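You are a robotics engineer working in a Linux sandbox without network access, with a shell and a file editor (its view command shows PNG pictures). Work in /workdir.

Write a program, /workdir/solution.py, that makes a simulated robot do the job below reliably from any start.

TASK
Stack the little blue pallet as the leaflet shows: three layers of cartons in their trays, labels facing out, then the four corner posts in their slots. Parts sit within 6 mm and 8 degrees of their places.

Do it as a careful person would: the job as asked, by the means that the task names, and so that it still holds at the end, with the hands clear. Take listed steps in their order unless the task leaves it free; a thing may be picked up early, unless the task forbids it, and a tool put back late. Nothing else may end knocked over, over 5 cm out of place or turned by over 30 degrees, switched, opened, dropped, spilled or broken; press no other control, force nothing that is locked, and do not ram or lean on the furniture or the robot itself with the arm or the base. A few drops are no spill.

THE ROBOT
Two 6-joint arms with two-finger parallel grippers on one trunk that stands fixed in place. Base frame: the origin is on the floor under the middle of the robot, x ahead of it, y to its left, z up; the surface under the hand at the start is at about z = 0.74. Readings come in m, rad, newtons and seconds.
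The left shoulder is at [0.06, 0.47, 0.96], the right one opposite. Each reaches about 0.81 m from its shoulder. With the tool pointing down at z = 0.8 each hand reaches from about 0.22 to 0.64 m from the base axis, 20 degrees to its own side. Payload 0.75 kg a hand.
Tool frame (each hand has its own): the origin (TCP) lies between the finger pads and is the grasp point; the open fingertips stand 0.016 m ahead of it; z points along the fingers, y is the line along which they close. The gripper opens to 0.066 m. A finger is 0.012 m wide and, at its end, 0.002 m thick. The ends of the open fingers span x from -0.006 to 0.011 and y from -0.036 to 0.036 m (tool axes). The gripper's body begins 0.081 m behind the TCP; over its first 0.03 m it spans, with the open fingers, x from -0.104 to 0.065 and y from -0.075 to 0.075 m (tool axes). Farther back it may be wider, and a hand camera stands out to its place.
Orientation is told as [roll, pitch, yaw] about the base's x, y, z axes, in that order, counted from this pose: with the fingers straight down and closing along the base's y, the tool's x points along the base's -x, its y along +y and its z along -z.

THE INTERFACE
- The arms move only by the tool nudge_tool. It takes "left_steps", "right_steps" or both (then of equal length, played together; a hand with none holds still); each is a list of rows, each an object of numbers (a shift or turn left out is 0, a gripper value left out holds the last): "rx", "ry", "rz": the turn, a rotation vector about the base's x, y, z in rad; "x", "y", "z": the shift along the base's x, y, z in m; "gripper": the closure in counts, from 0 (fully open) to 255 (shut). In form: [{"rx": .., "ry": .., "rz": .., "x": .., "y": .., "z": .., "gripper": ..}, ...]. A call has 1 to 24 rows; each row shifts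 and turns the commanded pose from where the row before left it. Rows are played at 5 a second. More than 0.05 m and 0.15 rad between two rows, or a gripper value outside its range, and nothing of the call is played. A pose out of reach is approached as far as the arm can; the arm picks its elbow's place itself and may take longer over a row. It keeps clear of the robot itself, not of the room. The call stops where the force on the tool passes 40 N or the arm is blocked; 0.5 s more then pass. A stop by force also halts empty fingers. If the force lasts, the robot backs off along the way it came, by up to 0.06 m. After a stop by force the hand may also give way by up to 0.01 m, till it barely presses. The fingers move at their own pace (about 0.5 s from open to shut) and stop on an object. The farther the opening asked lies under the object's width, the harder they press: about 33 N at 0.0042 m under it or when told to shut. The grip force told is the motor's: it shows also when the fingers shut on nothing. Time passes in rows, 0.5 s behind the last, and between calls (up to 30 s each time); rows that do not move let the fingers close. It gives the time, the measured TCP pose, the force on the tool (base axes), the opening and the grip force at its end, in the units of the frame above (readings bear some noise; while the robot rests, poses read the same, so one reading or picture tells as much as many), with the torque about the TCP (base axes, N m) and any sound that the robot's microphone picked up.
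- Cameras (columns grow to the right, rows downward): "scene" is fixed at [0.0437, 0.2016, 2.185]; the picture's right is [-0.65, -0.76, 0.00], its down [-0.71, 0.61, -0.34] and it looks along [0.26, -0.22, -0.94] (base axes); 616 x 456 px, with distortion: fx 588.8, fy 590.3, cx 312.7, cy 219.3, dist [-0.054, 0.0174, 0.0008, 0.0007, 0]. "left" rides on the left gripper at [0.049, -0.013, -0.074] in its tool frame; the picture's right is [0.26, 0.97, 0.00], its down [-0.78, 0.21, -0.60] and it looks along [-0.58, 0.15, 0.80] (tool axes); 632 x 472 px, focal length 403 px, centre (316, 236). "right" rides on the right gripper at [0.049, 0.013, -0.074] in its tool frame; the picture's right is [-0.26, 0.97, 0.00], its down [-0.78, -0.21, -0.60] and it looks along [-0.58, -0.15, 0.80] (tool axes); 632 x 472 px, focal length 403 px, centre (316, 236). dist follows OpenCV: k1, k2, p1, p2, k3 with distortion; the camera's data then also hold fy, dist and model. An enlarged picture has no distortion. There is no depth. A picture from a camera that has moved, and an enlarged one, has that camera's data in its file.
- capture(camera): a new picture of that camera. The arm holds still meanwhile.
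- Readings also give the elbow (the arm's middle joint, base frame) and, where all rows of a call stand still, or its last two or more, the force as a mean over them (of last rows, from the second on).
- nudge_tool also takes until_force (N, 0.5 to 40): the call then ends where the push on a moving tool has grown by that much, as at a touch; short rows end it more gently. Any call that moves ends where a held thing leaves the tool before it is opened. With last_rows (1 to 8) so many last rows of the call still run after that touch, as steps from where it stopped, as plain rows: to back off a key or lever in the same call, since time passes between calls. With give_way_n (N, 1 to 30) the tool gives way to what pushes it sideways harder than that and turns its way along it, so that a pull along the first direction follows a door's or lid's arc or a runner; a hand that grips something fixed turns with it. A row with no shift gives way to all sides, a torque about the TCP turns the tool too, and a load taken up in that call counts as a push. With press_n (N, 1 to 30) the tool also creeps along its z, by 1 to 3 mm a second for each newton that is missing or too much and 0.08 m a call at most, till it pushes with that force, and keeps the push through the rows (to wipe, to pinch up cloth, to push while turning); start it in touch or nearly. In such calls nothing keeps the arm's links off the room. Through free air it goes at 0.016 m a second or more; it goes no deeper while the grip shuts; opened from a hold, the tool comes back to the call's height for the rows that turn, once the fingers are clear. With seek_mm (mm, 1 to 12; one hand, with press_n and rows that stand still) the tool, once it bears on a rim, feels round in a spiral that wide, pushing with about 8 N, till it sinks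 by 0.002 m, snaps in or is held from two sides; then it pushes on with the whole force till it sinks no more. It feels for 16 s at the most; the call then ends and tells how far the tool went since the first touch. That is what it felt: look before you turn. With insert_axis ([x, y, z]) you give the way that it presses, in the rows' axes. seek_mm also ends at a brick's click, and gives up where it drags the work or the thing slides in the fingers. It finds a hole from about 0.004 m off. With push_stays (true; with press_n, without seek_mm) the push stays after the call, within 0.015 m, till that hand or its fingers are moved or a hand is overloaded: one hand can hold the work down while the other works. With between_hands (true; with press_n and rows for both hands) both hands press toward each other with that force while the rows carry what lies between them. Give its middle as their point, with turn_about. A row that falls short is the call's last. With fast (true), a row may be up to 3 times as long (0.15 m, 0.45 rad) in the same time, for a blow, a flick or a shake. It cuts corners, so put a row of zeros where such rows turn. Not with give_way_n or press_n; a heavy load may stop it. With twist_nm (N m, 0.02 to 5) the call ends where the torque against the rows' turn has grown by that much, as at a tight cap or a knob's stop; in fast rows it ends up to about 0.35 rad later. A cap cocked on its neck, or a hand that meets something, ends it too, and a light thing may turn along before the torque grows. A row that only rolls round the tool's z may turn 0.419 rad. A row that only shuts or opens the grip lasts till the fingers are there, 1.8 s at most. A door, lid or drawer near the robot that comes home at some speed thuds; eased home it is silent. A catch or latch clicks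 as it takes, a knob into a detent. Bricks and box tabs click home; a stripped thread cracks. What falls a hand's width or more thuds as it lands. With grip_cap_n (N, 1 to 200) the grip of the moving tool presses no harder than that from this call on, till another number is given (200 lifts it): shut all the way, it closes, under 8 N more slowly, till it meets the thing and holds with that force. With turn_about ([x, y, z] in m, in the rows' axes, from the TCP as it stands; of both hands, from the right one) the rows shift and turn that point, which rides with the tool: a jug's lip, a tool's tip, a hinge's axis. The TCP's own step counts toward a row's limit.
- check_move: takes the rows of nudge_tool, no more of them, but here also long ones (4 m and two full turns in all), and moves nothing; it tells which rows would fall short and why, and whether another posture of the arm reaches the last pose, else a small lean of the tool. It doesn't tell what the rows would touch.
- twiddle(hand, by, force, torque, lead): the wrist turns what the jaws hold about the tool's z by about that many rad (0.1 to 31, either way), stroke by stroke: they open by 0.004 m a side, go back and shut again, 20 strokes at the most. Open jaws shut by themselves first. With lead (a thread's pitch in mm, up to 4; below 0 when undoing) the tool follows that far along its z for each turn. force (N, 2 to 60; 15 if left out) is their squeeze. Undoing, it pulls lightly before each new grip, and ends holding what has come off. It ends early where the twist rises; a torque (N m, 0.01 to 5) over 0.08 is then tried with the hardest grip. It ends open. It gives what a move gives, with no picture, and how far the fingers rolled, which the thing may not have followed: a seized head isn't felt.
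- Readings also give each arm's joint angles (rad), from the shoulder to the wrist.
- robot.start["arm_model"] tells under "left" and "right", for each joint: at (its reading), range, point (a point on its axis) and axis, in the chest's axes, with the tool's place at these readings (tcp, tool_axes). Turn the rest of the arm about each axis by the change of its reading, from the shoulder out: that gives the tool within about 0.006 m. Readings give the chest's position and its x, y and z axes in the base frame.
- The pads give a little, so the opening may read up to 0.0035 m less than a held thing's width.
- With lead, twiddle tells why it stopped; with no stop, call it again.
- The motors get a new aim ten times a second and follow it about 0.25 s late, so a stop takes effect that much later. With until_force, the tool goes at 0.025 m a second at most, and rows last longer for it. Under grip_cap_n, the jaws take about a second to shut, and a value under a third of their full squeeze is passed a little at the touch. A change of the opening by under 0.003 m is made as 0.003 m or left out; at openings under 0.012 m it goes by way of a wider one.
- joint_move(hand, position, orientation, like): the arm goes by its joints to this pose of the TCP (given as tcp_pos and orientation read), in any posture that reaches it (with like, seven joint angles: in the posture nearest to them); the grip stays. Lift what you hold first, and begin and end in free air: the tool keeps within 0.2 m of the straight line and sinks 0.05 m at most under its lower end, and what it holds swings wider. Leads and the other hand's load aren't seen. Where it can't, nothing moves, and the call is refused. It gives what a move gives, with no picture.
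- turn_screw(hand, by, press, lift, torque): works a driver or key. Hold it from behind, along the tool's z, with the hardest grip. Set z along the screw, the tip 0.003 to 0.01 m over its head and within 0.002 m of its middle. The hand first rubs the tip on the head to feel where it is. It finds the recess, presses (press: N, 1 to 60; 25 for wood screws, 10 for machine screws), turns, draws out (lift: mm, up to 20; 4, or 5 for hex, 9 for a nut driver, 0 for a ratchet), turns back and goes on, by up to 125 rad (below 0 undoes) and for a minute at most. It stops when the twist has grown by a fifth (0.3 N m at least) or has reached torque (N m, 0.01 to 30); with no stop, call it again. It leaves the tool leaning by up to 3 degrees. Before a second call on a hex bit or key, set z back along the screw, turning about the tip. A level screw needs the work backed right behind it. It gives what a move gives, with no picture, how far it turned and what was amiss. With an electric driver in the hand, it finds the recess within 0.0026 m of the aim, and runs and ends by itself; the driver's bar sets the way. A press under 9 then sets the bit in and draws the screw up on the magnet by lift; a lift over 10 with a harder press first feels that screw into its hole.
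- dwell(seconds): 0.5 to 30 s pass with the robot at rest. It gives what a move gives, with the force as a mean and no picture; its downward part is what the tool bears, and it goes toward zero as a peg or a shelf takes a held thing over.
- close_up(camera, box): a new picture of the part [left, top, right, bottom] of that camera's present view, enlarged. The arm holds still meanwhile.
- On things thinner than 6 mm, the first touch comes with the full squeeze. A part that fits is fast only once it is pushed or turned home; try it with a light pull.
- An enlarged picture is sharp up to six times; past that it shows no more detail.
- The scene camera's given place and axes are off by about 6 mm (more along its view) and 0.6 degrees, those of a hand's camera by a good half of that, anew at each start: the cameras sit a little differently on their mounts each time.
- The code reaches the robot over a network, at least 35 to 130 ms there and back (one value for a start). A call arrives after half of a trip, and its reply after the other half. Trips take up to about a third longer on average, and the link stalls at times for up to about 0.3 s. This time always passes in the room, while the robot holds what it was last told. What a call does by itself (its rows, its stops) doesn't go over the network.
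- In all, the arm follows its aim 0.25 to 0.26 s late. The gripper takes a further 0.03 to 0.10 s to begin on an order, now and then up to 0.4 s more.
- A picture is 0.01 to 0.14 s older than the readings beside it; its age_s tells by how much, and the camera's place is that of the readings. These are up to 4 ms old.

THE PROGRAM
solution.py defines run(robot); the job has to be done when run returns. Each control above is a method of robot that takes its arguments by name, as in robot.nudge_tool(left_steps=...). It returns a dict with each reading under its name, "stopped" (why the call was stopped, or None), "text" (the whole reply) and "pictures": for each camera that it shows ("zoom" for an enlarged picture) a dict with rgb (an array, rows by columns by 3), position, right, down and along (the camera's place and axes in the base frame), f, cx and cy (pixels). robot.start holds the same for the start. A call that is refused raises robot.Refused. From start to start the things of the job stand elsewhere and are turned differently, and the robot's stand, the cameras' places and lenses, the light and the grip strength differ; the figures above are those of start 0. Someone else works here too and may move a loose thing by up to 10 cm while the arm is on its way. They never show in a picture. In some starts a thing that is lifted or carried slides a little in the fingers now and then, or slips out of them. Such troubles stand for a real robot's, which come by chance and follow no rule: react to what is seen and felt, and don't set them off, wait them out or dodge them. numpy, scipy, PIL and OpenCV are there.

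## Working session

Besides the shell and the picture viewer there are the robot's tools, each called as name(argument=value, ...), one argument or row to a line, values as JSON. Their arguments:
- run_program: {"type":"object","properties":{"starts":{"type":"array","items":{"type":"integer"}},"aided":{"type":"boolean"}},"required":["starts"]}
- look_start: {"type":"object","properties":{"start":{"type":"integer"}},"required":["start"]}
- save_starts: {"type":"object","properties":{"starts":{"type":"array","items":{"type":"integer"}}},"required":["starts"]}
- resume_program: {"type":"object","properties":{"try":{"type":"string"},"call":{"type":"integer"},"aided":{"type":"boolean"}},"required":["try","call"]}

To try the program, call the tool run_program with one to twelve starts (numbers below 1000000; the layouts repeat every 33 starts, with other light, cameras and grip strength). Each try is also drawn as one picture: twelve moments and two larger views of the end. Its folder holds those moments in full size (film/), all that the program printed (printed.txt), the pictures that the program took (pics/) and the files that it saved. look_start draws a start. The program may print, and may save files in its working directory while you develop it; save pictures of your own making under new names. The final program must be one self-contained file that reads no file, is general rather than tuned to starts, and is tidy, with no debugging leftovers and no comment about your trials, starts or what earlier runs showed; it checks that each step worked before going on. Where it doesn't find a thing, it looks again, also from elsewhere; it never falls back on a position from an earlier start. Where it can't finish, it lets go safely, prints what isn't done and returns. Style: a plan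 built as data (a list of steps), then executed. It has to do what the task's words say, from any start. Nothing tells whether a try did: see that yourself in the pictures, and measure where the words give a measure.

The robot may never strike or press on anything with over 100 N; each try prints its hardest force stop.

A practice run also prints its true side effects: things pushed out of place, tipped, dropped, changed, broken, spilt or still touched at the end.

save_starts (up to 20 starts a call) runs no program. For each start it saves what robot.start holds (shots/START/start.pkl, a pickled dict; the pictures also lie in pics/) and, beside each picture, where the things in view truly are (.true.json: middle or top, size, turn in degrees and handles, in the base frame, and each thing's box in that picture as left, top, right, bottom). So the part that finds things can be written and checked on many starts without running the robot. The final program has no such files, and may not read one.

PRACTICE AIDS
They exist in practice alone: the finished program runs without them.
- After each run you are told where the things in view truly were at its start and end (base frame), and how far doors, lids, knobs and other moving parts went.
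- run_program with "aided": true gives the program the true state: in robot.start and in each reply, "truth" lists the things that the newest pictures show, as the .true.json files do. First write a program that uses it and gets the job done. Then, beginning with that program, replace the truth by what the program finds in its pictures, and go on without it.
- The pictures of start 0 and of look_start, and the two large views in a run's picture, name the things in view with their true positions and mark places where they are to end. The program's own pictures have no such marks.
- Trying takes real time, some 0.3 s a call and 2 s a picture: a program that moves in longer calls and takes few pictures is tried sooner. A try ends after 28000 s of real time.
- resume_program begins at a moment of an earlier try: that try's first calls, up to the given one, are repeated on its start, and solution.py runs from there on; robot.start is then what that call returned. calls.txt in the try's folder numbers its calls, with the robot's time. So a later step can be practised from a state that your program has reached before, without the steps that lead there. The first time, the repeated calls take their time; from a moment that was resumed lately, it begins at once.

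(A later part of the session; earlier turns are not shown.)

```bash
cd /workdir && wc -l src/*.py && cat src/01_geometry.py src/02_shapes.py
```

```text
  185 src/01_geometry.py
  170 src/02_shapes.py
  104 src/03_belief.py
  263 src/04_vision.py
  179 src/05_arm.py
  328 src/06_cell.py
  248 src/07_planner.py
  251 src/08_skills.py
  214 src/09_job.py
 1942 total
"""Stack the model pallet: three trays of four cartons each, then the four corner posts.

One running estimate holds the joint offsets of both arms, the mounts of the cameras and the pose
of every part. Each picture corrects it by matching the edges of known shapes, and every move is
planned and checked against it. The job itself is a list of steps, built in `make_plan`.
"""
import contextlib
import itertools
from collections import namedtuple

import cv2
import numpy as np
from scipy.linalg import eigh
from scipy.spatial.transform import Rotation

MM = 0.001
DEG = np.pi / 180
QUARTER = np.pi / 2
X, Y, Z = range(3)
TABLE = 0.74
MAT = ((0.26, 0.93), (-0.60, 0.60))


class Setback(Exception):
    """A step went wrong in a way that another attempt may put right."""


class GiveUp(Exception):
    """The job cannot be finished."""


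# ---------------------------------------------------------------- frames (4 x 4, or stacks of them)

inverse = np.linalg.inv
norm = np.linalg.norm


def turn(axis, angle):
    angle = np.asarray(angle, float)
    frame = np.zeros(angle.shape + (4, 4)) + np.eye(4)
    i, j = (axis + 1) % 3, (axis + 2) % 3
    frame[..., i, i] = frame[..., j, j] = np.cos(angle)
    frame[..., j, i] = np.sin(angle)
    frame[..., i, j] = -np.sin(angle)
    return frame


def shift(x=0.0, y=0.0, z=0.0):
    frame = np.zeros(np.broadcast(x, y, z).shape + (4, 4)) + np.eye(4)
    frame[..., 0, 3], frame[..., 1, 3], frame[..., 2, 3] = x, y, z
    return frame


def compose(rotation, position):
    frame = shift(*position)
    frame[:3, :3] = rotation
    return frame


def displace(twist):
    return compose(Rotation.from_rotvec(twist[3:]).as_matrix(), twist[:3])


def twist_of(frame):
    return np.r_[frame[:3, 3], Rotation.from_matrix(frame[:3, :3]).as_rotvec()]


def adjoint(frame):
    """Turns a twist in the frame's own axes into one about the origin of its parent."""
    rotation = frame[:3, :3]
    lever = np.cross(frame[:3, 3], rotation.T).T
    return np.block([[rotation, lever], [np.zeros((3, 3)), rotation]])


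def carry(frame, points):
    return points @ np.swapaxes(frame[..., :3, :3], -1, -2) + frame[..., None, :3, 3]


def heading(frame):
    return np.arctan2(frame[1, 0] - frame[0, 1], frame[0, 0] + frame[1, 1])


def lean(frame):
    return np.arccos(np.clip(frame[2, 2], -1, 1))


def upright(x, y, yaw, z=TABLE):
    return shift(x, y, z) @ turn(Z, yaw)


def flattened(frame):
    return upright(frame[0, 3], frame[1, 3], heading(frame))


def apart(a, b):
    """Distance between two frames, seen from above."""
    return norm(a[..., :2, 3] - b[..., :2, 3], axis=-1)


def wrap(angle, period=2 * np.pi):
    return (angle + period / 2) % period - period / 2


def grid(*axes):
    return np.array(list(itertools.product(*axes)), float)


def between(a, b, count):
    """Frames along the straight way from a to b, without a itself."""
    spin = twist_of(inverse(a) @ b)
    return np.array([a @ displace(spin * k / count) for k in range(1, count + 1)])


# ---------------------------------------------------------------- the arms

DOWN = np.diag([-1.0, 1.0, -1.0, 1.0])
HANDS = {"left": -1, "right": 1}
SHOULDERS = {"left": shift(0.06, 0.47, 0.96), "right": shift(0.06, -0.47, 0.96)}
JOINTS = ((Z, shift()), (Y, shift()), (Y, shift(0.05955, 0, 0.3)), (Z, shift(z=0.3)), (Y, shift()), (Z, shift()))
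HAND_LENGTH = 0.1998
UPPER_ARM, ELBOW_BEND, FOREARM = np.hypot(0.05955, 0.3), np.arctan2(0.05955, 0.3), 0.3
JOINT_LOW = np.array([-1.9, -1.6, 0.3, -2.2, 0.2, -2.95])
JOINT_HIGH = np.array([1.9, 1.18, 2.7, 2.2, 2.1, 2.95])
REACH, FULL_STRETCH = 0.594, 0.604
FINGERTIP = np.array([6.0, 0.0, 15.5]) * MM
WIDE_OPEN = 66 * MM


def link_frames(hand, joints, shoulder=None):
    """The frame after each joint, then that of the tool."""
    frames = [SHOULDERS[hand] if shoulder is None else shoulder]
    for i, (axis, link) in enumerate(JOINTS):
        frames.append(frames[-1] @ link @ turn(axis, joints[..., i] * (HANDS[hand] if axis == Z else 1)))
    return frames[1:] + [frames[-1] @ shift(z=HAND_LENGTH)]


def tool_pose(hand, joints):
    return link_frames(hand, joints)[-1]


def solve_joints(hand, tool):
    """Joint angles with the elbow up, and how far the wrist then is from the shoulder."""
    sign = HANDS[hand]
    wrist = tool[..., :3, 3] - HAND_LENGTH * tool[..., :3, 2] - SHOULDERS[hand][:3, 3]
    span = norm(wrist, axis=-1)
    bend = np.arccos(np.clip((span ** 2 - UPPER_ARM ** 2 - FOREARM ** 2) / (2 * UPPER_ARM * FOREARM), -1, 1))
    waist = np.arctan2(wrist[..., 1], wrist[..., 0])
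    shoulder = (np.arctan2(norm(wrist[..., :2], axis=-1), wrist[..., 2]) - ELBOW_BEND
                - np.arctan2(FOREARM * np.sin(bend), UPPER_ARM + FOREARM * np.cos(bend)))
    elbow = bend + ELBOW_BEND
    rest = turn(Y, -shoulder - elbow) @ turn(Z, -waist) @ tool
    joints = [sign * waist, shoulder, elbow, sign * np.arctan2(rest[..., 1, 2], rest[..., 0, 2]),
              np.arccos(np.clip(rest[..., 2, 2], -1, 1)), sign * np.arctan2(rest[..., 2, 1], -rest[..., 2, 0])]
    return np.stack(joints, -1), span


def fingers_at(point, yaw, tilt=0.0, skew=0.0):
    """The tool with its fingertips at a point: tilt is about the closing line, skew across it."""
    return shift(*point) @ turn(Z, yaw) @ turn(X, skew) @ turn(Y, -tilt) @ DOWN @ shift(*-FINGERTIP)


def camera_mount(hand):
    sign = HANDS[hand]
    axes = np.array([[-0.2561 * sign, 0.9666, 0], [-0.7757, -0.2055 * sign, -0.5967],
                     [-0.5768, -0.1528 * sign, 0.8025]]).T
    return compose(Rotation.from_matrix(axes).as_matrix(), (0.0486, 0.013 * sign, -0.0736))


def finger_points(opening):
    """Points on the edges of both fingers, as an array (finger, point, xyz) in the tool frame."""
    z = np.array([15.5, 9, 2, -5, -13, -22, -35, -44, -58, -75])
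    stations = [-75, -55, -44, -35, 15.5]
    xs = np.interp(z, stations, [-28, -28, -25, -21, 1]), np.interp(z, stations, [27, 28, 29, 19, 11])
    ys = np.interp(z, stations, [5, 5, 4.5, 4, 0]), np.interp(z, stations, [26, 26, 24, 22, 2])
    finger = np.vstack([np.c_[x, y, z] for x in xs for y in ys]) * MM + [0, opening / 2, 0]
    return np.array([finger, finger * [1, -1, 1]])


def hand_balls(hand):
    """Balls (xyz, radius) that cover the gripper's body and its cameras, in the tool frame."""
    rail = grid((-14, 14), np.linspace(-64, 64, 7), (-95,), (18,))
    housing = grid((-8,), (0,), (-125, -160, -200), (42,))
    block = grid((-70, -98), (-10, 10), (-105, -128), (21,))
    camera = [(52, 13 * HANDS[hand], -85, 18), (32, 8 * HANDS[hand], -100, 16)]
    return np.vstack([rail, housing, block, camera]) * MM


# ---------------------------------------------------------------- the parts (mm, origin under the middle)

PAINTS = {"mat": (125, 155, 130), "blue": (80, 125, 190), "hole": (25, 30, 35), "board": (225, 215, 200),
          "brown": (205, 155, 95), "yellow": (225, 190, 75), "tape": (245, 240, 235), "wood": (165, 115, 65)}
LOG_PAINTS = {name: np.log(np.array(rgb) + 12.0) for name, rgb in PAINTS.items()}
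DECK, TRAY_FLOOR, CARTON_HEIGHT, POST_LENGTH, SLOT_FLOOR, RACK_FLOOR = 30.0, 3.0, 40.0, 170.0, 8.0, 6.0


class Shape:
    """Painted boxes, the edges to look for, and probes: groups of points whose colour gives it away."""

    def __init__(self, symmetry, mount=shift()):
        self.symmetry, self.mount = symmetry, mount
        self.low, self.high, self.paint = np.zeros((0, 3)), np.zeros((0, 3)), np.zeros((0, 3))
        self.solid, self.edges, self.probes = np.zeros(0, bool), np.zeros((0, 2, 3)), []

    def box(self, corner, opposite, paint, edges="all", solid=True):
        low, high = np.minimum(corner, opposite) * MM, np.maximum(corner, opposite) * MM
        self.low, self.high = np.vstack([self.low, low]), np.vstack([self.high, high])
        self.paint, self.solid = np.vstack([self.paint, LOG_PAINTS[paint]]), np.append(self.solid, solid)
        for a, b in itertools.combinations(grid(*zip(low, high)), 2):
            if np.count_nonzero(a != b) == 1 and (edges == "all" or edges == "top" and a[Z] == high[Z]):
                self.edges = np.concatenate([self.edges, carry(self.mount, np.array([a, b]))[None]])

    def probe(self, colour, points, copies=1, present=True):
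        for k in range(copies):
            frame = turn(Z, 2 * np.pi * k / copies) @ self.mount
            self.probes.append((colour, present, carry(frame, points * MM)))

    def outline(self, spacing=0.02):
        """Points along the edges of the solid boxes."""
        points = []
        for low, high in zip(self.low[self.solid], self.high[self.solid]):
            axes = [np.linspace(a, b, int(np.ceil((b - a) / spacing)) + 1) for a, b in zip(low, high)]
            points += [p for p in grid(*axes) if np.count_nonzero((p == low) | (p == high)) >= 2]
        return carry(self.mount, np.array(points))

    def corners(self):
        return carry(self.mount, grid(*zip(self.low.min(0), self.high.max(0))))


def pallet_shape():
    shape = Shape(4)
    shape.box((-84, -84, 0), (84, 84, DECK), "blue", "top")
    holes = [((x - 3, 10), (x + 3, 44)) for x in (12, 26, 40)]
    holes += [((53.4, 72.4), (76.6, 76.6)), ((72.4, 53.4), (76.6, 76.6))]
    for (a, b), mirror in itertools.product(holes, grid((-1, 1), (-1, 1))):
        shape.box((*a * mirror, DECK - 1), (*b * mirror, DECK + 0.02), "hole", "top", solid=False)
    shape.probe("blue", grid(np.linspace(-76, 76, 7), (80,), (DECK,)), copies=4)
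    shape.probe("blue", grid(np.linspace(-76, 76, 7), (99,), (DECK / 2,)), copies=4, present=False)
    return shape


def tray_shape():
    shape = Shape(4)
    shape.box((-70.5, -70.5, 0), (70.5, 70.5, TRAY_FLOOR), "board", None)
    for side in (-1, 1):
        shape.box((-70.5, 68 * side, 0), (70.5, 70.5 * side, 14), "board")
        shape.box((68 * side, -70.5, 0), (70.5 * side, 70.5, 14), "board")
    lowest_inside = (shape.edges[:, :, Z].max(1) == 0) & (np.abs(shape.edges[:, :, :2]).max(1).min(1) < 70 * MM)
    shape.edges = shape.edges[~lowest_inside]
    shape.probe("white", grid((10, 40, 64), (25, 64), (8,)), copies=4)
    shape.probe("white", grid(np.linspace(-64, 64, 7), (81,), (7,)), copies=4, present=False)
    return shape


def carton_shape(colour):
    shape = Shape(2)
    shape.box((-41.9, -21.55, 0), (41.9, 21.55, CARTON_HEIGHT - 0.1), colour)
    shape.box((-42.3, -7.5, 28), (42.3, 7.5, CARTON_HEIGHT), "tape", solid=False)
    shape.probe("white", grid((8, 18, 28, 38), (-3, 3), (CARTON_HEIGHT,)), copies=2)
    for side in (-15, 15):
        shape.probe(colour, grid((8, 18, 28, 38), (side,), (CARTON_HEIGHT,)), copies=2)
    return shape


def post_shape():
    """The origin is at the foot's rounded outer corner; the legs run along -x and -y."""
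    shape = Shape(1)
    shape.box((-22, -3, 0), (-1.5, 0, POST_LENGTH), "wood")
    shape.box((-3, -22, 0), (0, -1.5, POST_LENGTH), "wood")
    return shape


def rack_shape():
    shape = Shape(4)
    shape.box((-50, -50, 0), (50, 50, 27.5), "wood")
    shape.probe("brown", grid((0, 22, 45), (10, 45), (27.5,)), copies=4)
    shape.probe("card", np.vstack([grid((31,), (40,), (70, 110, 160)), grid((40,), (31,), (70, 110, 160))]), 4)
    ring = grid(np.linspace(-45, 45, 4), (-62, 62), (14,))
    shape.probe("brown", np.vstack([ring, ring[:, [1, 0, 2]]]), present=False)
    return shape


def leaflet_shape():
    """The origin is under the middle of the lower edge; the sheet leans back along +x."""
    shape = Shape(1, turn(Y, 30 * DEG))
    shape.box((0, -210, 2), (3, 210, 299), "board")
    shape.edges = shape.edges[shape.edges[:, :, Z].min(1) < 0.1]
    for side in (-1, 1):
        for present, margin in ((True, -7), (False, 12)):
            shape.probe("white", grid((0,), side * np.linspace(20, 200, 6), (2 - margin,)), present=present)
            shape.probe("white", grid((0,), (side * (210 + margin),), np.linspace(15, 120, 5)), present=present)
    return shape


def tower_shape():
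    """The room that the finished stack takes up."""
    shape = Shape(4)
    shape.box((-77, -77, 0), (77, 77, SLOT_FLOOR + POST_LENGTH), "wood")
    return shape


TOWER = tower_shape()
SHAPES = {"pallet": pallet_shape(), "tray": tray_shape(), "brown": carton_shape("brown"),
          "yellow": carton_shape("yellow"), "post": post_shape(), "rack": rack_shape(), "leaflet": leaflet_shape()}
OUTLINES = {kind: shape.outline() for kind, shape in SHAPES.items()}
CARTONS = ("brown", "yellow")
INVENTORY = {"pallet": 1, "leaflet": 1, "rack": 1, "tray": 3, "yellow": 4, "brown": 8}


def cast(origin, rays, scene):
    """Depth and expected log colour of what the rays meet in a scene of (shape, pose) pairs."""
    depth = np.where(rays[:, Z] < -1e-6, (TABLE - 1e-4 - origin[Z]) / np.minimum(rays[:, Z], -1e-6), 9.0)
    colour = np.tile(LOG_PAINTS["mat"], (len(rays), 1))
    for shape, pose in scene:
        pose = pose @ shape.mount
        start, along = (origin - pose[:3, 3]) @ pose[:3, :3], rays @ pose[:3, :3] + 1e-12
        bounds = (shape.low.min(0) - start) / along, (shape.high.max(0) - start) / along
        near = np.nonzero(np.minimum(*bounds).max(1) < np.maximum(*bounds).min(1))[0]
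        if len(near) == 0:
            continue
        slabs = (shape.low - start) / along[near, None], (shape.high - start) / along[near, None]
        entries = np.minimum(*slabs)
        entry = entries.max(2)
        entry[(entry >= np.maximum(*slabs).min(2)) | (entry <= 0)] = np.inf
        box, rows = entry.argmin(1), np.arange(len(near))
        axis = entries[rows, box].argmax(1)
        facing_up = np.clip(-np.sign(along[near, axis]) * pose[Z, axis], 0, 1)
        hit = entry[rows, box] < depth[near]
        depth[near[hit]] = entry[rows, box][hit]
        colour[near[hit]] = (shape.paint[box] + 0.45 * (facing_up[:, None] - 1))[hit]
    return depth, colour


class Obstacles:
    """The solid boxes of a scene, for measuring clearances."""

    def __init__(self, scene, table=True):
        frames, halves = ([shift(0.5, 0, TABLE - 0.5)], [(2.0, 2.0, 0.5)]) if table else ([], [])
        for shape, pose in scene:
            for low, high in zip(shape.low[shape.solid], shape.high[shape.solid]):
                frames.append(pose @ shape.mount @ shift(*(low + high) / 2))
                halves.append((high - low) / 2)
        self.frames, self.halves = np.reshape(frames, (-1, 4, 4)), np.reshape(halves, (-1, 3))

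    def clearance(self, points, radii=0.0, limit=0.05):
        """Least distance from each set of balls (..., ball, xyz) to any box, up to a limit."""
        least = np.full(points.shape[:-1], limit)
        radii = np.broadcast_to(radii, least.shape)
        for frame, half in zip(self.frames, self.halves):
            extent = np.abs(frame[:3, :3]) @ half + limit
            near = (np.abs(points - frame[:3, 3]) - extent).max(-1) < radii
            if near.any():
                beyond = np.abs((points[near] - frame[:3, 3]) @ frame[:3, :3]) - half
                distance = norm(np.maximum(beyond, 0), axis=-1) + np.minimum(beyond.max(-1), 0)
                least[near] = np.minimum(least[near], distance - radii[near])
        return least.min(-1)
```

```bash
cd /workdir && cat src/03_belief.py src/04_vision.py
```

```text
# ---------------------------------------------------------------- the estimate

def doubt(across, up, tip, yaw):
    """Standard deviations of a pose, from mm and degrees."""
    return np.array([across * MM, across * MM, up * MM, tip * DEG, tip * DEG, yaw * DEG])


class Belief:
    """An iterated Kalman filter over poses, six numbers to a node."""

    def __init__(self):
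        self.nodes, self.covariance = [], np.zeros((0, 0))

    def add(self, node):
        self.nodes.append(node)
        self.covariance = np.pad(self.covariance, (0, 6))
        return slice(len(self.covariance) - 6, len(self.covariance))

    def sensitivity(self, camera, body):
        """How the body seems to move, in its own axes, with each number of the estimate."""
        return adjoint(inverse(body.pose())) @ (body.jacobian() - camera.jacobian())

    def spread(self, camera, body):
        sensitivity = self.sensitivity(camera, body)
        return sensitivity @ self.covariance @ sensitivity.T

    def update(self, camera, body, seen, information, pull):
        """Takes in a body's pose in the camera frame, with the weight and pull of the edges there."""
        total = np.zeros(len(self.covariance))
        for _ in range(3):
            sensitivity = self.sensitivity(camera, body)
            miss = twist_of(inverse(body.pose()) @ camera.pose() @ seen) + sensitivity @ total
            shared = self.covariance @ sensitivity.T
            gain = shared @ inverse(np.eye(6) + information @ sensitivity @ shared)
            step = gain @ (information @ miss + pull) - total
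            total += step
            for node in self.nodes:
                node.correct(step[node.slot])
        self.covariance -= gain @ information @ shared.T
        self.covariance = (self.covariance + self.covariance.T) / 2


class Node:
    """An uncertain pose, given in the frame of its parent (None: the base frame)."""

    def __init__(self, belief, parent, local, deviation):
        self.belief, self.slot = belief, belief.add(self)
        self.attach(parent, local, deviation)

    def attach(self, parent, local, deviation):
        self.parent, self.local = parent, local
        self.belief.covariance[self.slot, :] = self.belief.covariance[:, self.slot] = 0
        self.loosen(deviation)

    def loosen(self, deviation, pivot=shift()):
        root = adjoint(pivot) * deviation
        self.belief.covariance[self.slot, self.slot] += root @ root.T

    def pose(self):
        return self.local if self.parent is None else self.parent.pose() @ self.local

    def own_twists(self):
        return adjoint(self.pose())

    def jacobian(self):
        jacobian = np.zeros((6, len(self.belief.covariance))) if self.parent is None else self.parent.jacobian()
        jacobian[:, self.slot] = self.own_twists()
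        return jacobian

    def correct(self, step):
        if step.any():
            self.local = self.local @ displace(step)


class Body(Node):
    """A part. For a carton, `label` is the evidence that its label is on the +y side rather than -y."""

    def __init__(self, belief, kind, parent, local, deviation):
        super().__init__(belief, parent, local, deviation)
        self.kind, self.label = kind, 0.0
        self.lost, self.searched, self.misses = False, False, 0

    @property
    def shape(self):
        return SHAPES[self.kind]

    def centre(self):
        return carry(self.pose(), self.shape.corners()).mean(0)

    def column(self):
        """The body, the one that it rests on, and so on downward."""
        return [self] + (self.parent.column() if isinstance(self.parent, Body) else [])

    def seat(self):
        """The pose in the frame of the lowest body of its column."""
        return inverse(self.column()[-1].pose()) @ self.pose()

    def nearest_twin(self, pose):
        """Of the poses that look like this one, that which is turned least from the body's own."""
        period = 2 * np.pi / self.shape.symmetry
        twist = heading(inverse(self.pose()) @ pose)
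        return pose @ turn(Z, wrap(twist, period) - twist)


# ---------------------------------------------------------------- pictures

OPPONENT = np.array([[1 / 3, 1 / 3, 1 / 3], [2.0, -2.0, 0.0], [1.2, 1.2, -2.4]])
CHROMA = np.array([[1.0, -1.0, 0.0], [0.5, 0.5, -1.0], [1 / 3, 1 / 3, 1 / 3]])
Samples = namedtuple("Samples", "points tangents contrast strength weight length")
Match = namedtuple("Match", "pose information pull share support length surprise")


def camera_pose(picture):
    axes = np.array([picture["right"], picture["down"], picture["along"]]).T
    return compose(Rotation.from_matrix(axes).as_matrix(), picture["position"])


def convincing(match, least_support=0.2):
    return match is not None and match.share > 0.55 and match.support > least_support and match.length > 0.04


class View:
    """One undistorted picture, taken by a camera that is a node of the estimate."""

    def __init__(self, picture, camera):
        self.camera, self.rgb = camera, np.asarray(picture["rgb"])
        self.focal, self.middle = picture["f"], np.array([picture["cx"], picture["cy"]]) - 0.5
        self.size = np.array(self.rgb.shape[1::-1])
        self.light = cv2.GaussianBlur((self.rgb.astype(np.float32) + 12) ** 2, (0, 0), 0.6)
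        self.hidden = np.zeros(self.rgb.shape[:2], np.uint8)
        self.random = np.random.default_rng(0)
        self.tints = self.colours = None

    def project(self, points):
        local = carry(inverse(self.camera.pose()), points)
        return self.middle + self.focal * local[..., :2] / np.maximum(local[..., 2:], 1e-3), local[..., 2]

    def rays(self, pixels):
        return np.c_[(pixels - self.middle) / self.focal, np.ones(len(pixels))] @ self.camera.pose()[:3, :3].T

    def lookup(self, image, pixels):
        index = np.clip(np.rint(pixels), 0, self.size - 1).astype(int)
        return image[index[..., 1], index[..., 0]]

    def shows(self, pixels):
        inside = ((pixels > 3) & (pixels < self.size - 4)).all(-1)
        return inside & (self.lookup(self.hidden, pixels) == 0)

    def frames(self, body):
        pixels, depth = self.project(carry(body.pose(), OUTLINES[body.kind]))
        return np.mean(self.shows(pixels) & (depth > 0)) > 0.1

    def in_sight(self, points, scene):
        pixels, depth = self.project(points)
        met = cast(self.camera.pose()[:3, 3], self.rays(pixels), scene)[0]
        return self.shows(pixels) & (met > depth - 3 * MM)

    def hide_hull(self, points, margin):
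        pixels, depth = self.project(points)
        hull = cv2.convexHull(np.clip(pixels[depth > 0.004], -9000, 9000).astype(np.int32))
        cv2.fillConvexPoly(self.hidden, hull, 1)
        cv2.polylines(self.hidden, [hull], True, 1, 2 * margin)

    def hide_balls(self, points, radii):
        for pixel, depth, radius in zip(*self.project(points), radii):
            if depth > 0.05 and np.abs(pixel).max() < 5000:
                cv2.circle(self.hidden, (int(pixel[0]), int(pixel[1])), int(self.focal * radius / depth), 1, -1)

    # Edges

    def edge_samples(self, shape, pose, others):
        """Points on those edges of a shape that should show, with the contrast expected across them."""
        ends = self.project(carry(pose, shape.edges.reshape(-1, 3)))[0].reshape(-1, 2, 2)
        lengths = np.minimum(norm(ends[:, 1] - ends[:, 0], axis=1), 600)
        counts = (lengths / max(6.0, lengths.sum() / 600)).astype(int)
        if counts.sum() < 8:
            return None
        edge = np.repeat(np.arange(len(counts)), counts)
        part = (np.arange(len(edge)) - (np.cumsum(counts) - counts)[edge] + 0.5) / counts[edge]
        span = shape.edges[edge, 1] - shape.edges[edge, 0]
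        points, tangents = shape.edges[edge, 0] + part[:, None] * span, span / norm(span, axis=1, keepdims=True)
        pixels, normals, _, depth = self.linearise(points, tangents, pose)
        rays = self.rays(np.vstack([pixels + 0.3 * normals, pixels - 0.3 * normals]))
        met, colour = cast(self.camera.pose()[:3, 3], rays, others + [(shape, pose)])
        contrast = np.subtract(*np.split(colour @ OPPONENT.T, 2))
        strength = norm(contrast, axis=1)
        keep = (self.shows(pixels) & (depth > 0.02) & (strength > 0.15)
                & (np.abs(np.minimum(*np.split(met, 2)) - depth) < MM + 0.006 * depth))
        if keep.sum() < 8:
            return None
        bias = 0.3 ** 2 + (0.25 * MM * self.focal / depth[keep]) ** 2
        weight = 1 / (0.4 ** 2 + bias * np.bincount(edge[keep])[edge[keep]] / 2)
        return Samples(points[keep], tangents[keep], contrast[keep] / strength[keep, None], strength[keep],
                       weight, (norm(span, axis=1) / counts[edge])[keep])

    def linearise(self, points, tangents, pose):
        """Pixels and normals of edge points, and their travel along the normal for a twist of the body."""
        relative = inverse(self.camera.pose()) @ pose
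        local, along = carry(relative, points), tangents @ relative[:3, :3].T
        depth = np.maximum(local[:, 2:], 1e-3)
        slope = local[:, :2] / depth
        direction = along[:, :2] - slope * along[:, 2:]
        normals = direction[:, ::-1] * [1, -1] / (norm(direction, axis=1, keepdims=True) + 1e-9)
        push = (np.c_[normals, -(normals * slope).sum(1)] * self.focal / depth) @ relative[:3, :3]
        return self.middle + self.focal * slope, normals, np.c_[push, np.cross(points, push)], local[:, 2]

    def gradients(self, samples, pixels, normals, reach, step):
        """The expected kind of contrast at offsets from -reach to reach across each edge point."""
        offsets = np.arange(-reach - 1, reach + 1.01, step)
        line = pixels[:, None] + offsets[None, :, None] * normals[:, None]
        light = 0
        for aside in (-1.5, 0, 1.5):
            at = (line + aside * normals[:, None, ::-1] * [-1, 1]).astype(np.float32)
            light = light + cv2.remap(self.light, at, None, cv2.INTER_LINEAR, borderMode=cv2.BORDER_REPLICATE)
        light = light / light.mean(1, keepdims=True) if step < 1 else np.log(light)
        gap = round(2 / step)
        return np.einsum("ntc,nc->nt", light[:, gap:] - light[:, :-gap], samples.contrast @ OPPONENT) / 2

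    def search(self, samples, pose, spread, reach):
        """The twist within a spread that lays most edge points on edges, by the cross-entropy method."""
        pixels, normals, travel, _ = self.linearise(samples.points, samples.tangents, pose)
        slope = self.gradients(samples, pixels, normals, reach, 1)
        score = np.clip(slope / (np.abs(slope) + 0.15 * samples.strength[:, None] + 0.03), 0, 1).astype(np.float32)
        slack = 1 + 2 * (reach // 25)
        score = cv2.GaussianBlur(cv2.dilate(score, np.ones((1, slack))), (0, 1), 0.6 + reach / 30)
        score *= (np.sqrt(samples.weight) / np.sqrt(samples.weight).sum())[:, None]
        best, root, prior, rows = np.zeros(6), np.linalg.cholesky(spread) * 1.2, inverse(spread), np.arange(len(score))
        for _ in range(5):
            twists = best + np.vstack([np.zeros(6), self.random.standard_normal((60 * reach + 200, 6)) @ root.T])
            columns = np.clip(np.rint(twists @ travel.T).astype(int) + reach, 0, 2 * reach)
            merit = 80 * score[rows, columns].sum(1) - 0.5 * (twists @ prior * twists).sum(1)
            elite = twists[np.argsort(-merit)[:25]]
            best, root = elite[0], np.linalg.cholesky(0.7 * np.cov(elite.T) + 1e-4 * spread)
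        return best

    def match(self, shape, expected, spread, others, guess=None, max_reach=60):
        """Fits a shape near its expected pose or, within the same spread, near a rough guess."""
        pose, scope = expected, spread
        if guess is not None:
            sight = carry(inverse(guess), self.camera.pose()[None, :3, 3])[0]
            weight = np.diag([1, 1, 1, 0, 0, (5 * MM / (6 * DEG)) ** 2]) / (5 * MM) ** 2
            weight[:3, :3] -= np.outer(sight, sight) / (norm(sight) * 5 * MM) ** 2
            scope = inverse(inverse(spread) + weight)
            away = twist_of(inverse(guess) @ expected)
            pose = guess @ displace(away - scope @ weight @ away)
        for _ in range(3):
            samples = self.edge_samples(shape, pose, others)
            if samples is None:
                return None
            travel = self.linearise(samples.points, samples.tangents, pose)[2]
            reach = int(3 * np.sqrt(np.percentile((travel @ scope * travel).sum(1), 90)))
            if reach > 1.5 * max_reach:
                return None
            if reach <= 3:
                break
            pose = pose @ displace(self.search(samples, pose, scope, min(reach, max_reach)))
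            scope = inverse(inverse(scope) + travel.T @ travel / len(travel) / (reach / 14) ** 2)
        return self.refine(shape, pose, expected, inverse(spread), samples, others)

    def refine(self, shape, pose, expected, prior, samples, others):
        for reach in (4, 3, 2.5):
            if reach == 3:
                samples = self.edge_samples(shape, pose, others) or samples
            pixels, normals, travel, depth = self.linearise(samples.points, samples.tangents, pose)
            slope = self.gradients(samples, pixels, normals, reach, 0.5)
            peak, rows = np.clip(slope.argmax(1), 1, slope.shape[1] - 2), np.arange(len(slope))
            before, top, after = (slope[rows, peak + k] for k in (-1, 0, 1))
            fraction = np.clip(0.5 * (before - after) / np.minimum(before - 2 * top + after, -1e-6), -1, 1)
            offset = (peak + fraction) / 2 - reach
            found = (top > 0.04 + 0.05 * samples.strength) & (np.abs(offset) < reach - 0.5)
            slack = np.hypot(0.6, 0.25 * MM * self.focal / depth)
            away, step = twist_of(inverse(expected) @ pose), np.zeros(6)
            for _ in range(5):
                weighted = travel.T * (found * samples.weight / (1 + ((offset - travel @ step) / slack) ** 2))
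                step = np.linalg.solve(weighted @ travel + prior, weighted @ offset - prior @ away)
            pose = pose @ displace(step)
        rest = offset - travel @ step
        agree = found & (np.abs(rest) < 2 * slack)
        floor = np.diag(doubt(1, 1, 1, 1) ** -2)
        held, possible = ((travel.T * samples.weight * chosen) @ travel + floor for chosen in (agree, 1))
        share = (np.sqrt(samples.weight) * agree).sum() / np.sqrt(samples.weight).sum()
        return Match(pose, weighted @ travel, weighted @ rest, share, eigh(held, possible, eigvals_only=True)[0],
                     samples.length.sum(), (away + step) @ prior @ (away + step))

    # Colours

    def mat_tint(self):
        """The commonest colour where the mat should be, as red-green, yellow-blue and brightness."""
        pixels = self.project(grid(np.arange(0.28, 0.7, 0.006), np.arange(-0.55, 0.55, 0.006), (TABLE,)))[0]
        light = self.lookup(self.light, pixels[self.shows(pixels)])
        tints = np.log(light[light.max(1) > 60 ** 2]) / 2 @ CHROMA.T
        tints = tints[np.abs(tints[:, 1] - np.median(tints[:, 1])) < 0.15]
        return np.median(tints[tints[:, 0] < np.percentile(tints[:, 0], 10) + 0.08], axis=0)

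    def classify(self, mat):
        self.tints = np.log(self.light) / 2 @ CHROMA.T - mat
        red, yellow, bright = np.moveaxis(self.tints, -1, 0)
        glare = self.rgb.min(2) > 225
        card = (yellow > 0.23) & (red > 0.15) & ~glare
        lemon = yellow - red / 2 > 0.41
        self.colours = {"white": glare | (red > 0.1) & (np.abs(yellow - 0.02) < 0.2) & (bright > -0.45),
                        "card": card, "brown": card & ~lemon, "yellow": card & lemon,
                        "blue": (yellow < -0.28) & (red < 0.1),
                        "mat": (np.abs(red) < 0.07) & (np.abs(yellow) < 0.15) & ~glare}

    def vacancy(self, shape, pose, others):
        """The share of a shape's image that shows the bare mat instead."""
        corners = np.clip(self.project(carry(pose, shape.corners()))[0], 0, self.size)
        pixels = grid(*np.linspace(corners.min(0), corners.max(0), 18).T)
        eye, rays = self.camera.pose()[:3, 3], self.rays(pixels)
        own = self.shows(pixels) & (cast(eye, rays, [(shape, pose)])[0] < cast(eye, rays, others)[0])
        return np.count_nonzero(self.lookup(self.colours["mat"], pixels[own])) / (own.sum() + 20)

    def probe_scores(self, probes, poses):
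        shares, seen = [], 0
        for colour, present, points in probes:
            pixels = self.project(carry(poses, points))[0]
            shown = self.shows(pixels)
            hits = shown & (self.lookup(self.colours[colour], pixels) == present)
            shares.append((hits.sum(1) + 0.3) / (shown.sum(1) + 0.5))
            seen = seen + shown.mean(1) / len(probes)
        return np.where(seen > 0.6, 0.7 * np.mean(shares, 0) + 0.3 * np.min(shares, 0), 0)

    def detect(self, kind, area=MAT, least=0.68):
        """Rough poses of everything on the table that has the colours of this kind, best first."""
        shape = SHAPES[kind]
        pitch = 4 * MM if kind in CARTONS else 6 * MM
        places = grid(*(np.arange(low, high, pitch) for low, high in area), (TABLE,))
        colour, _, points = shape.probes[0]
        hub = np.array([0, 0, points[:, Z].mean()])
        crowd = cv2.blur(self.colours[colour].astype(np.float32), (9, 9))
        ring = hub + carry(turn(Z, np.arange(4) * QUARTER), (points.mean(0) - hub)[None])[:, 0] * (kind == "pallet")
        pixels = self.project(places[:, None] + ring)[0]
        places = places[(self.shows(pixels) & (self.lookup(crowd, pixels) > 0.2)).sum(1) >= 2]
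        yaws = np.arange(-21, 22, 3) if kind == "leaflet" else np.arange(0, 360 / shape.symmetry, 7.5)
        found = []
        for yaw in yaws * DEG:
            poses = upright(places[:, X], places[:, Y], yaw)
            poses = poses[self.probe_scores(shape.probes[:1] + shape.probes[-1:], poses) > 0.3]
            found += [pair for pair in zip(self.probe_scores(shape.probes, poses), poses) if pair[0] > least]
        chosen = []
        for _, pose in sorted(found, key=lambda pair: -pair[0]):
            if all(apart(pose, other) > 0.04 for other in chosen):
                chosen.append(pose)
        return chosen

    def label_evidence(self, pose, scene):
        """Positive if the label shows on the +y side of a carton or is missing from its -y side."""
        eye = carry(inverse(pose), self.camera.pose()[None, :3, 3])[0] - [0, 0, 20 * MM]
        side = np.sign(eye[Y])
        facing = (abs(eye[Y]) - 22 * MM) / norm(eye)
        height = facing * 24 * MM * self.focal / norm(eye)
        if facing < 0.2 or height < 5:
            return 0.0
        yellows = []
        for along in (np.linspace(-15, 15, 7), (-35, -31, -27, 27, 31, 35)):
            points = carry(pose, grid(along, (22 * side,), (13, 18, 23, 28)) * MM)
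            points = points[self.in_sight(points, scene)]
            if len(points) < 9:
                return 0.0
            yellows.append(np.median(self.lookup(self.tints[..., 1], self.project(points)[0])))
        middle, flank = yellows
        if flank < 0.25 or 0.55 < middle / flank < 0.8:
            return 0.0
        return side * min(height / 10, 2.0) * (1 if middle / flank < 0.8 else -1)
```

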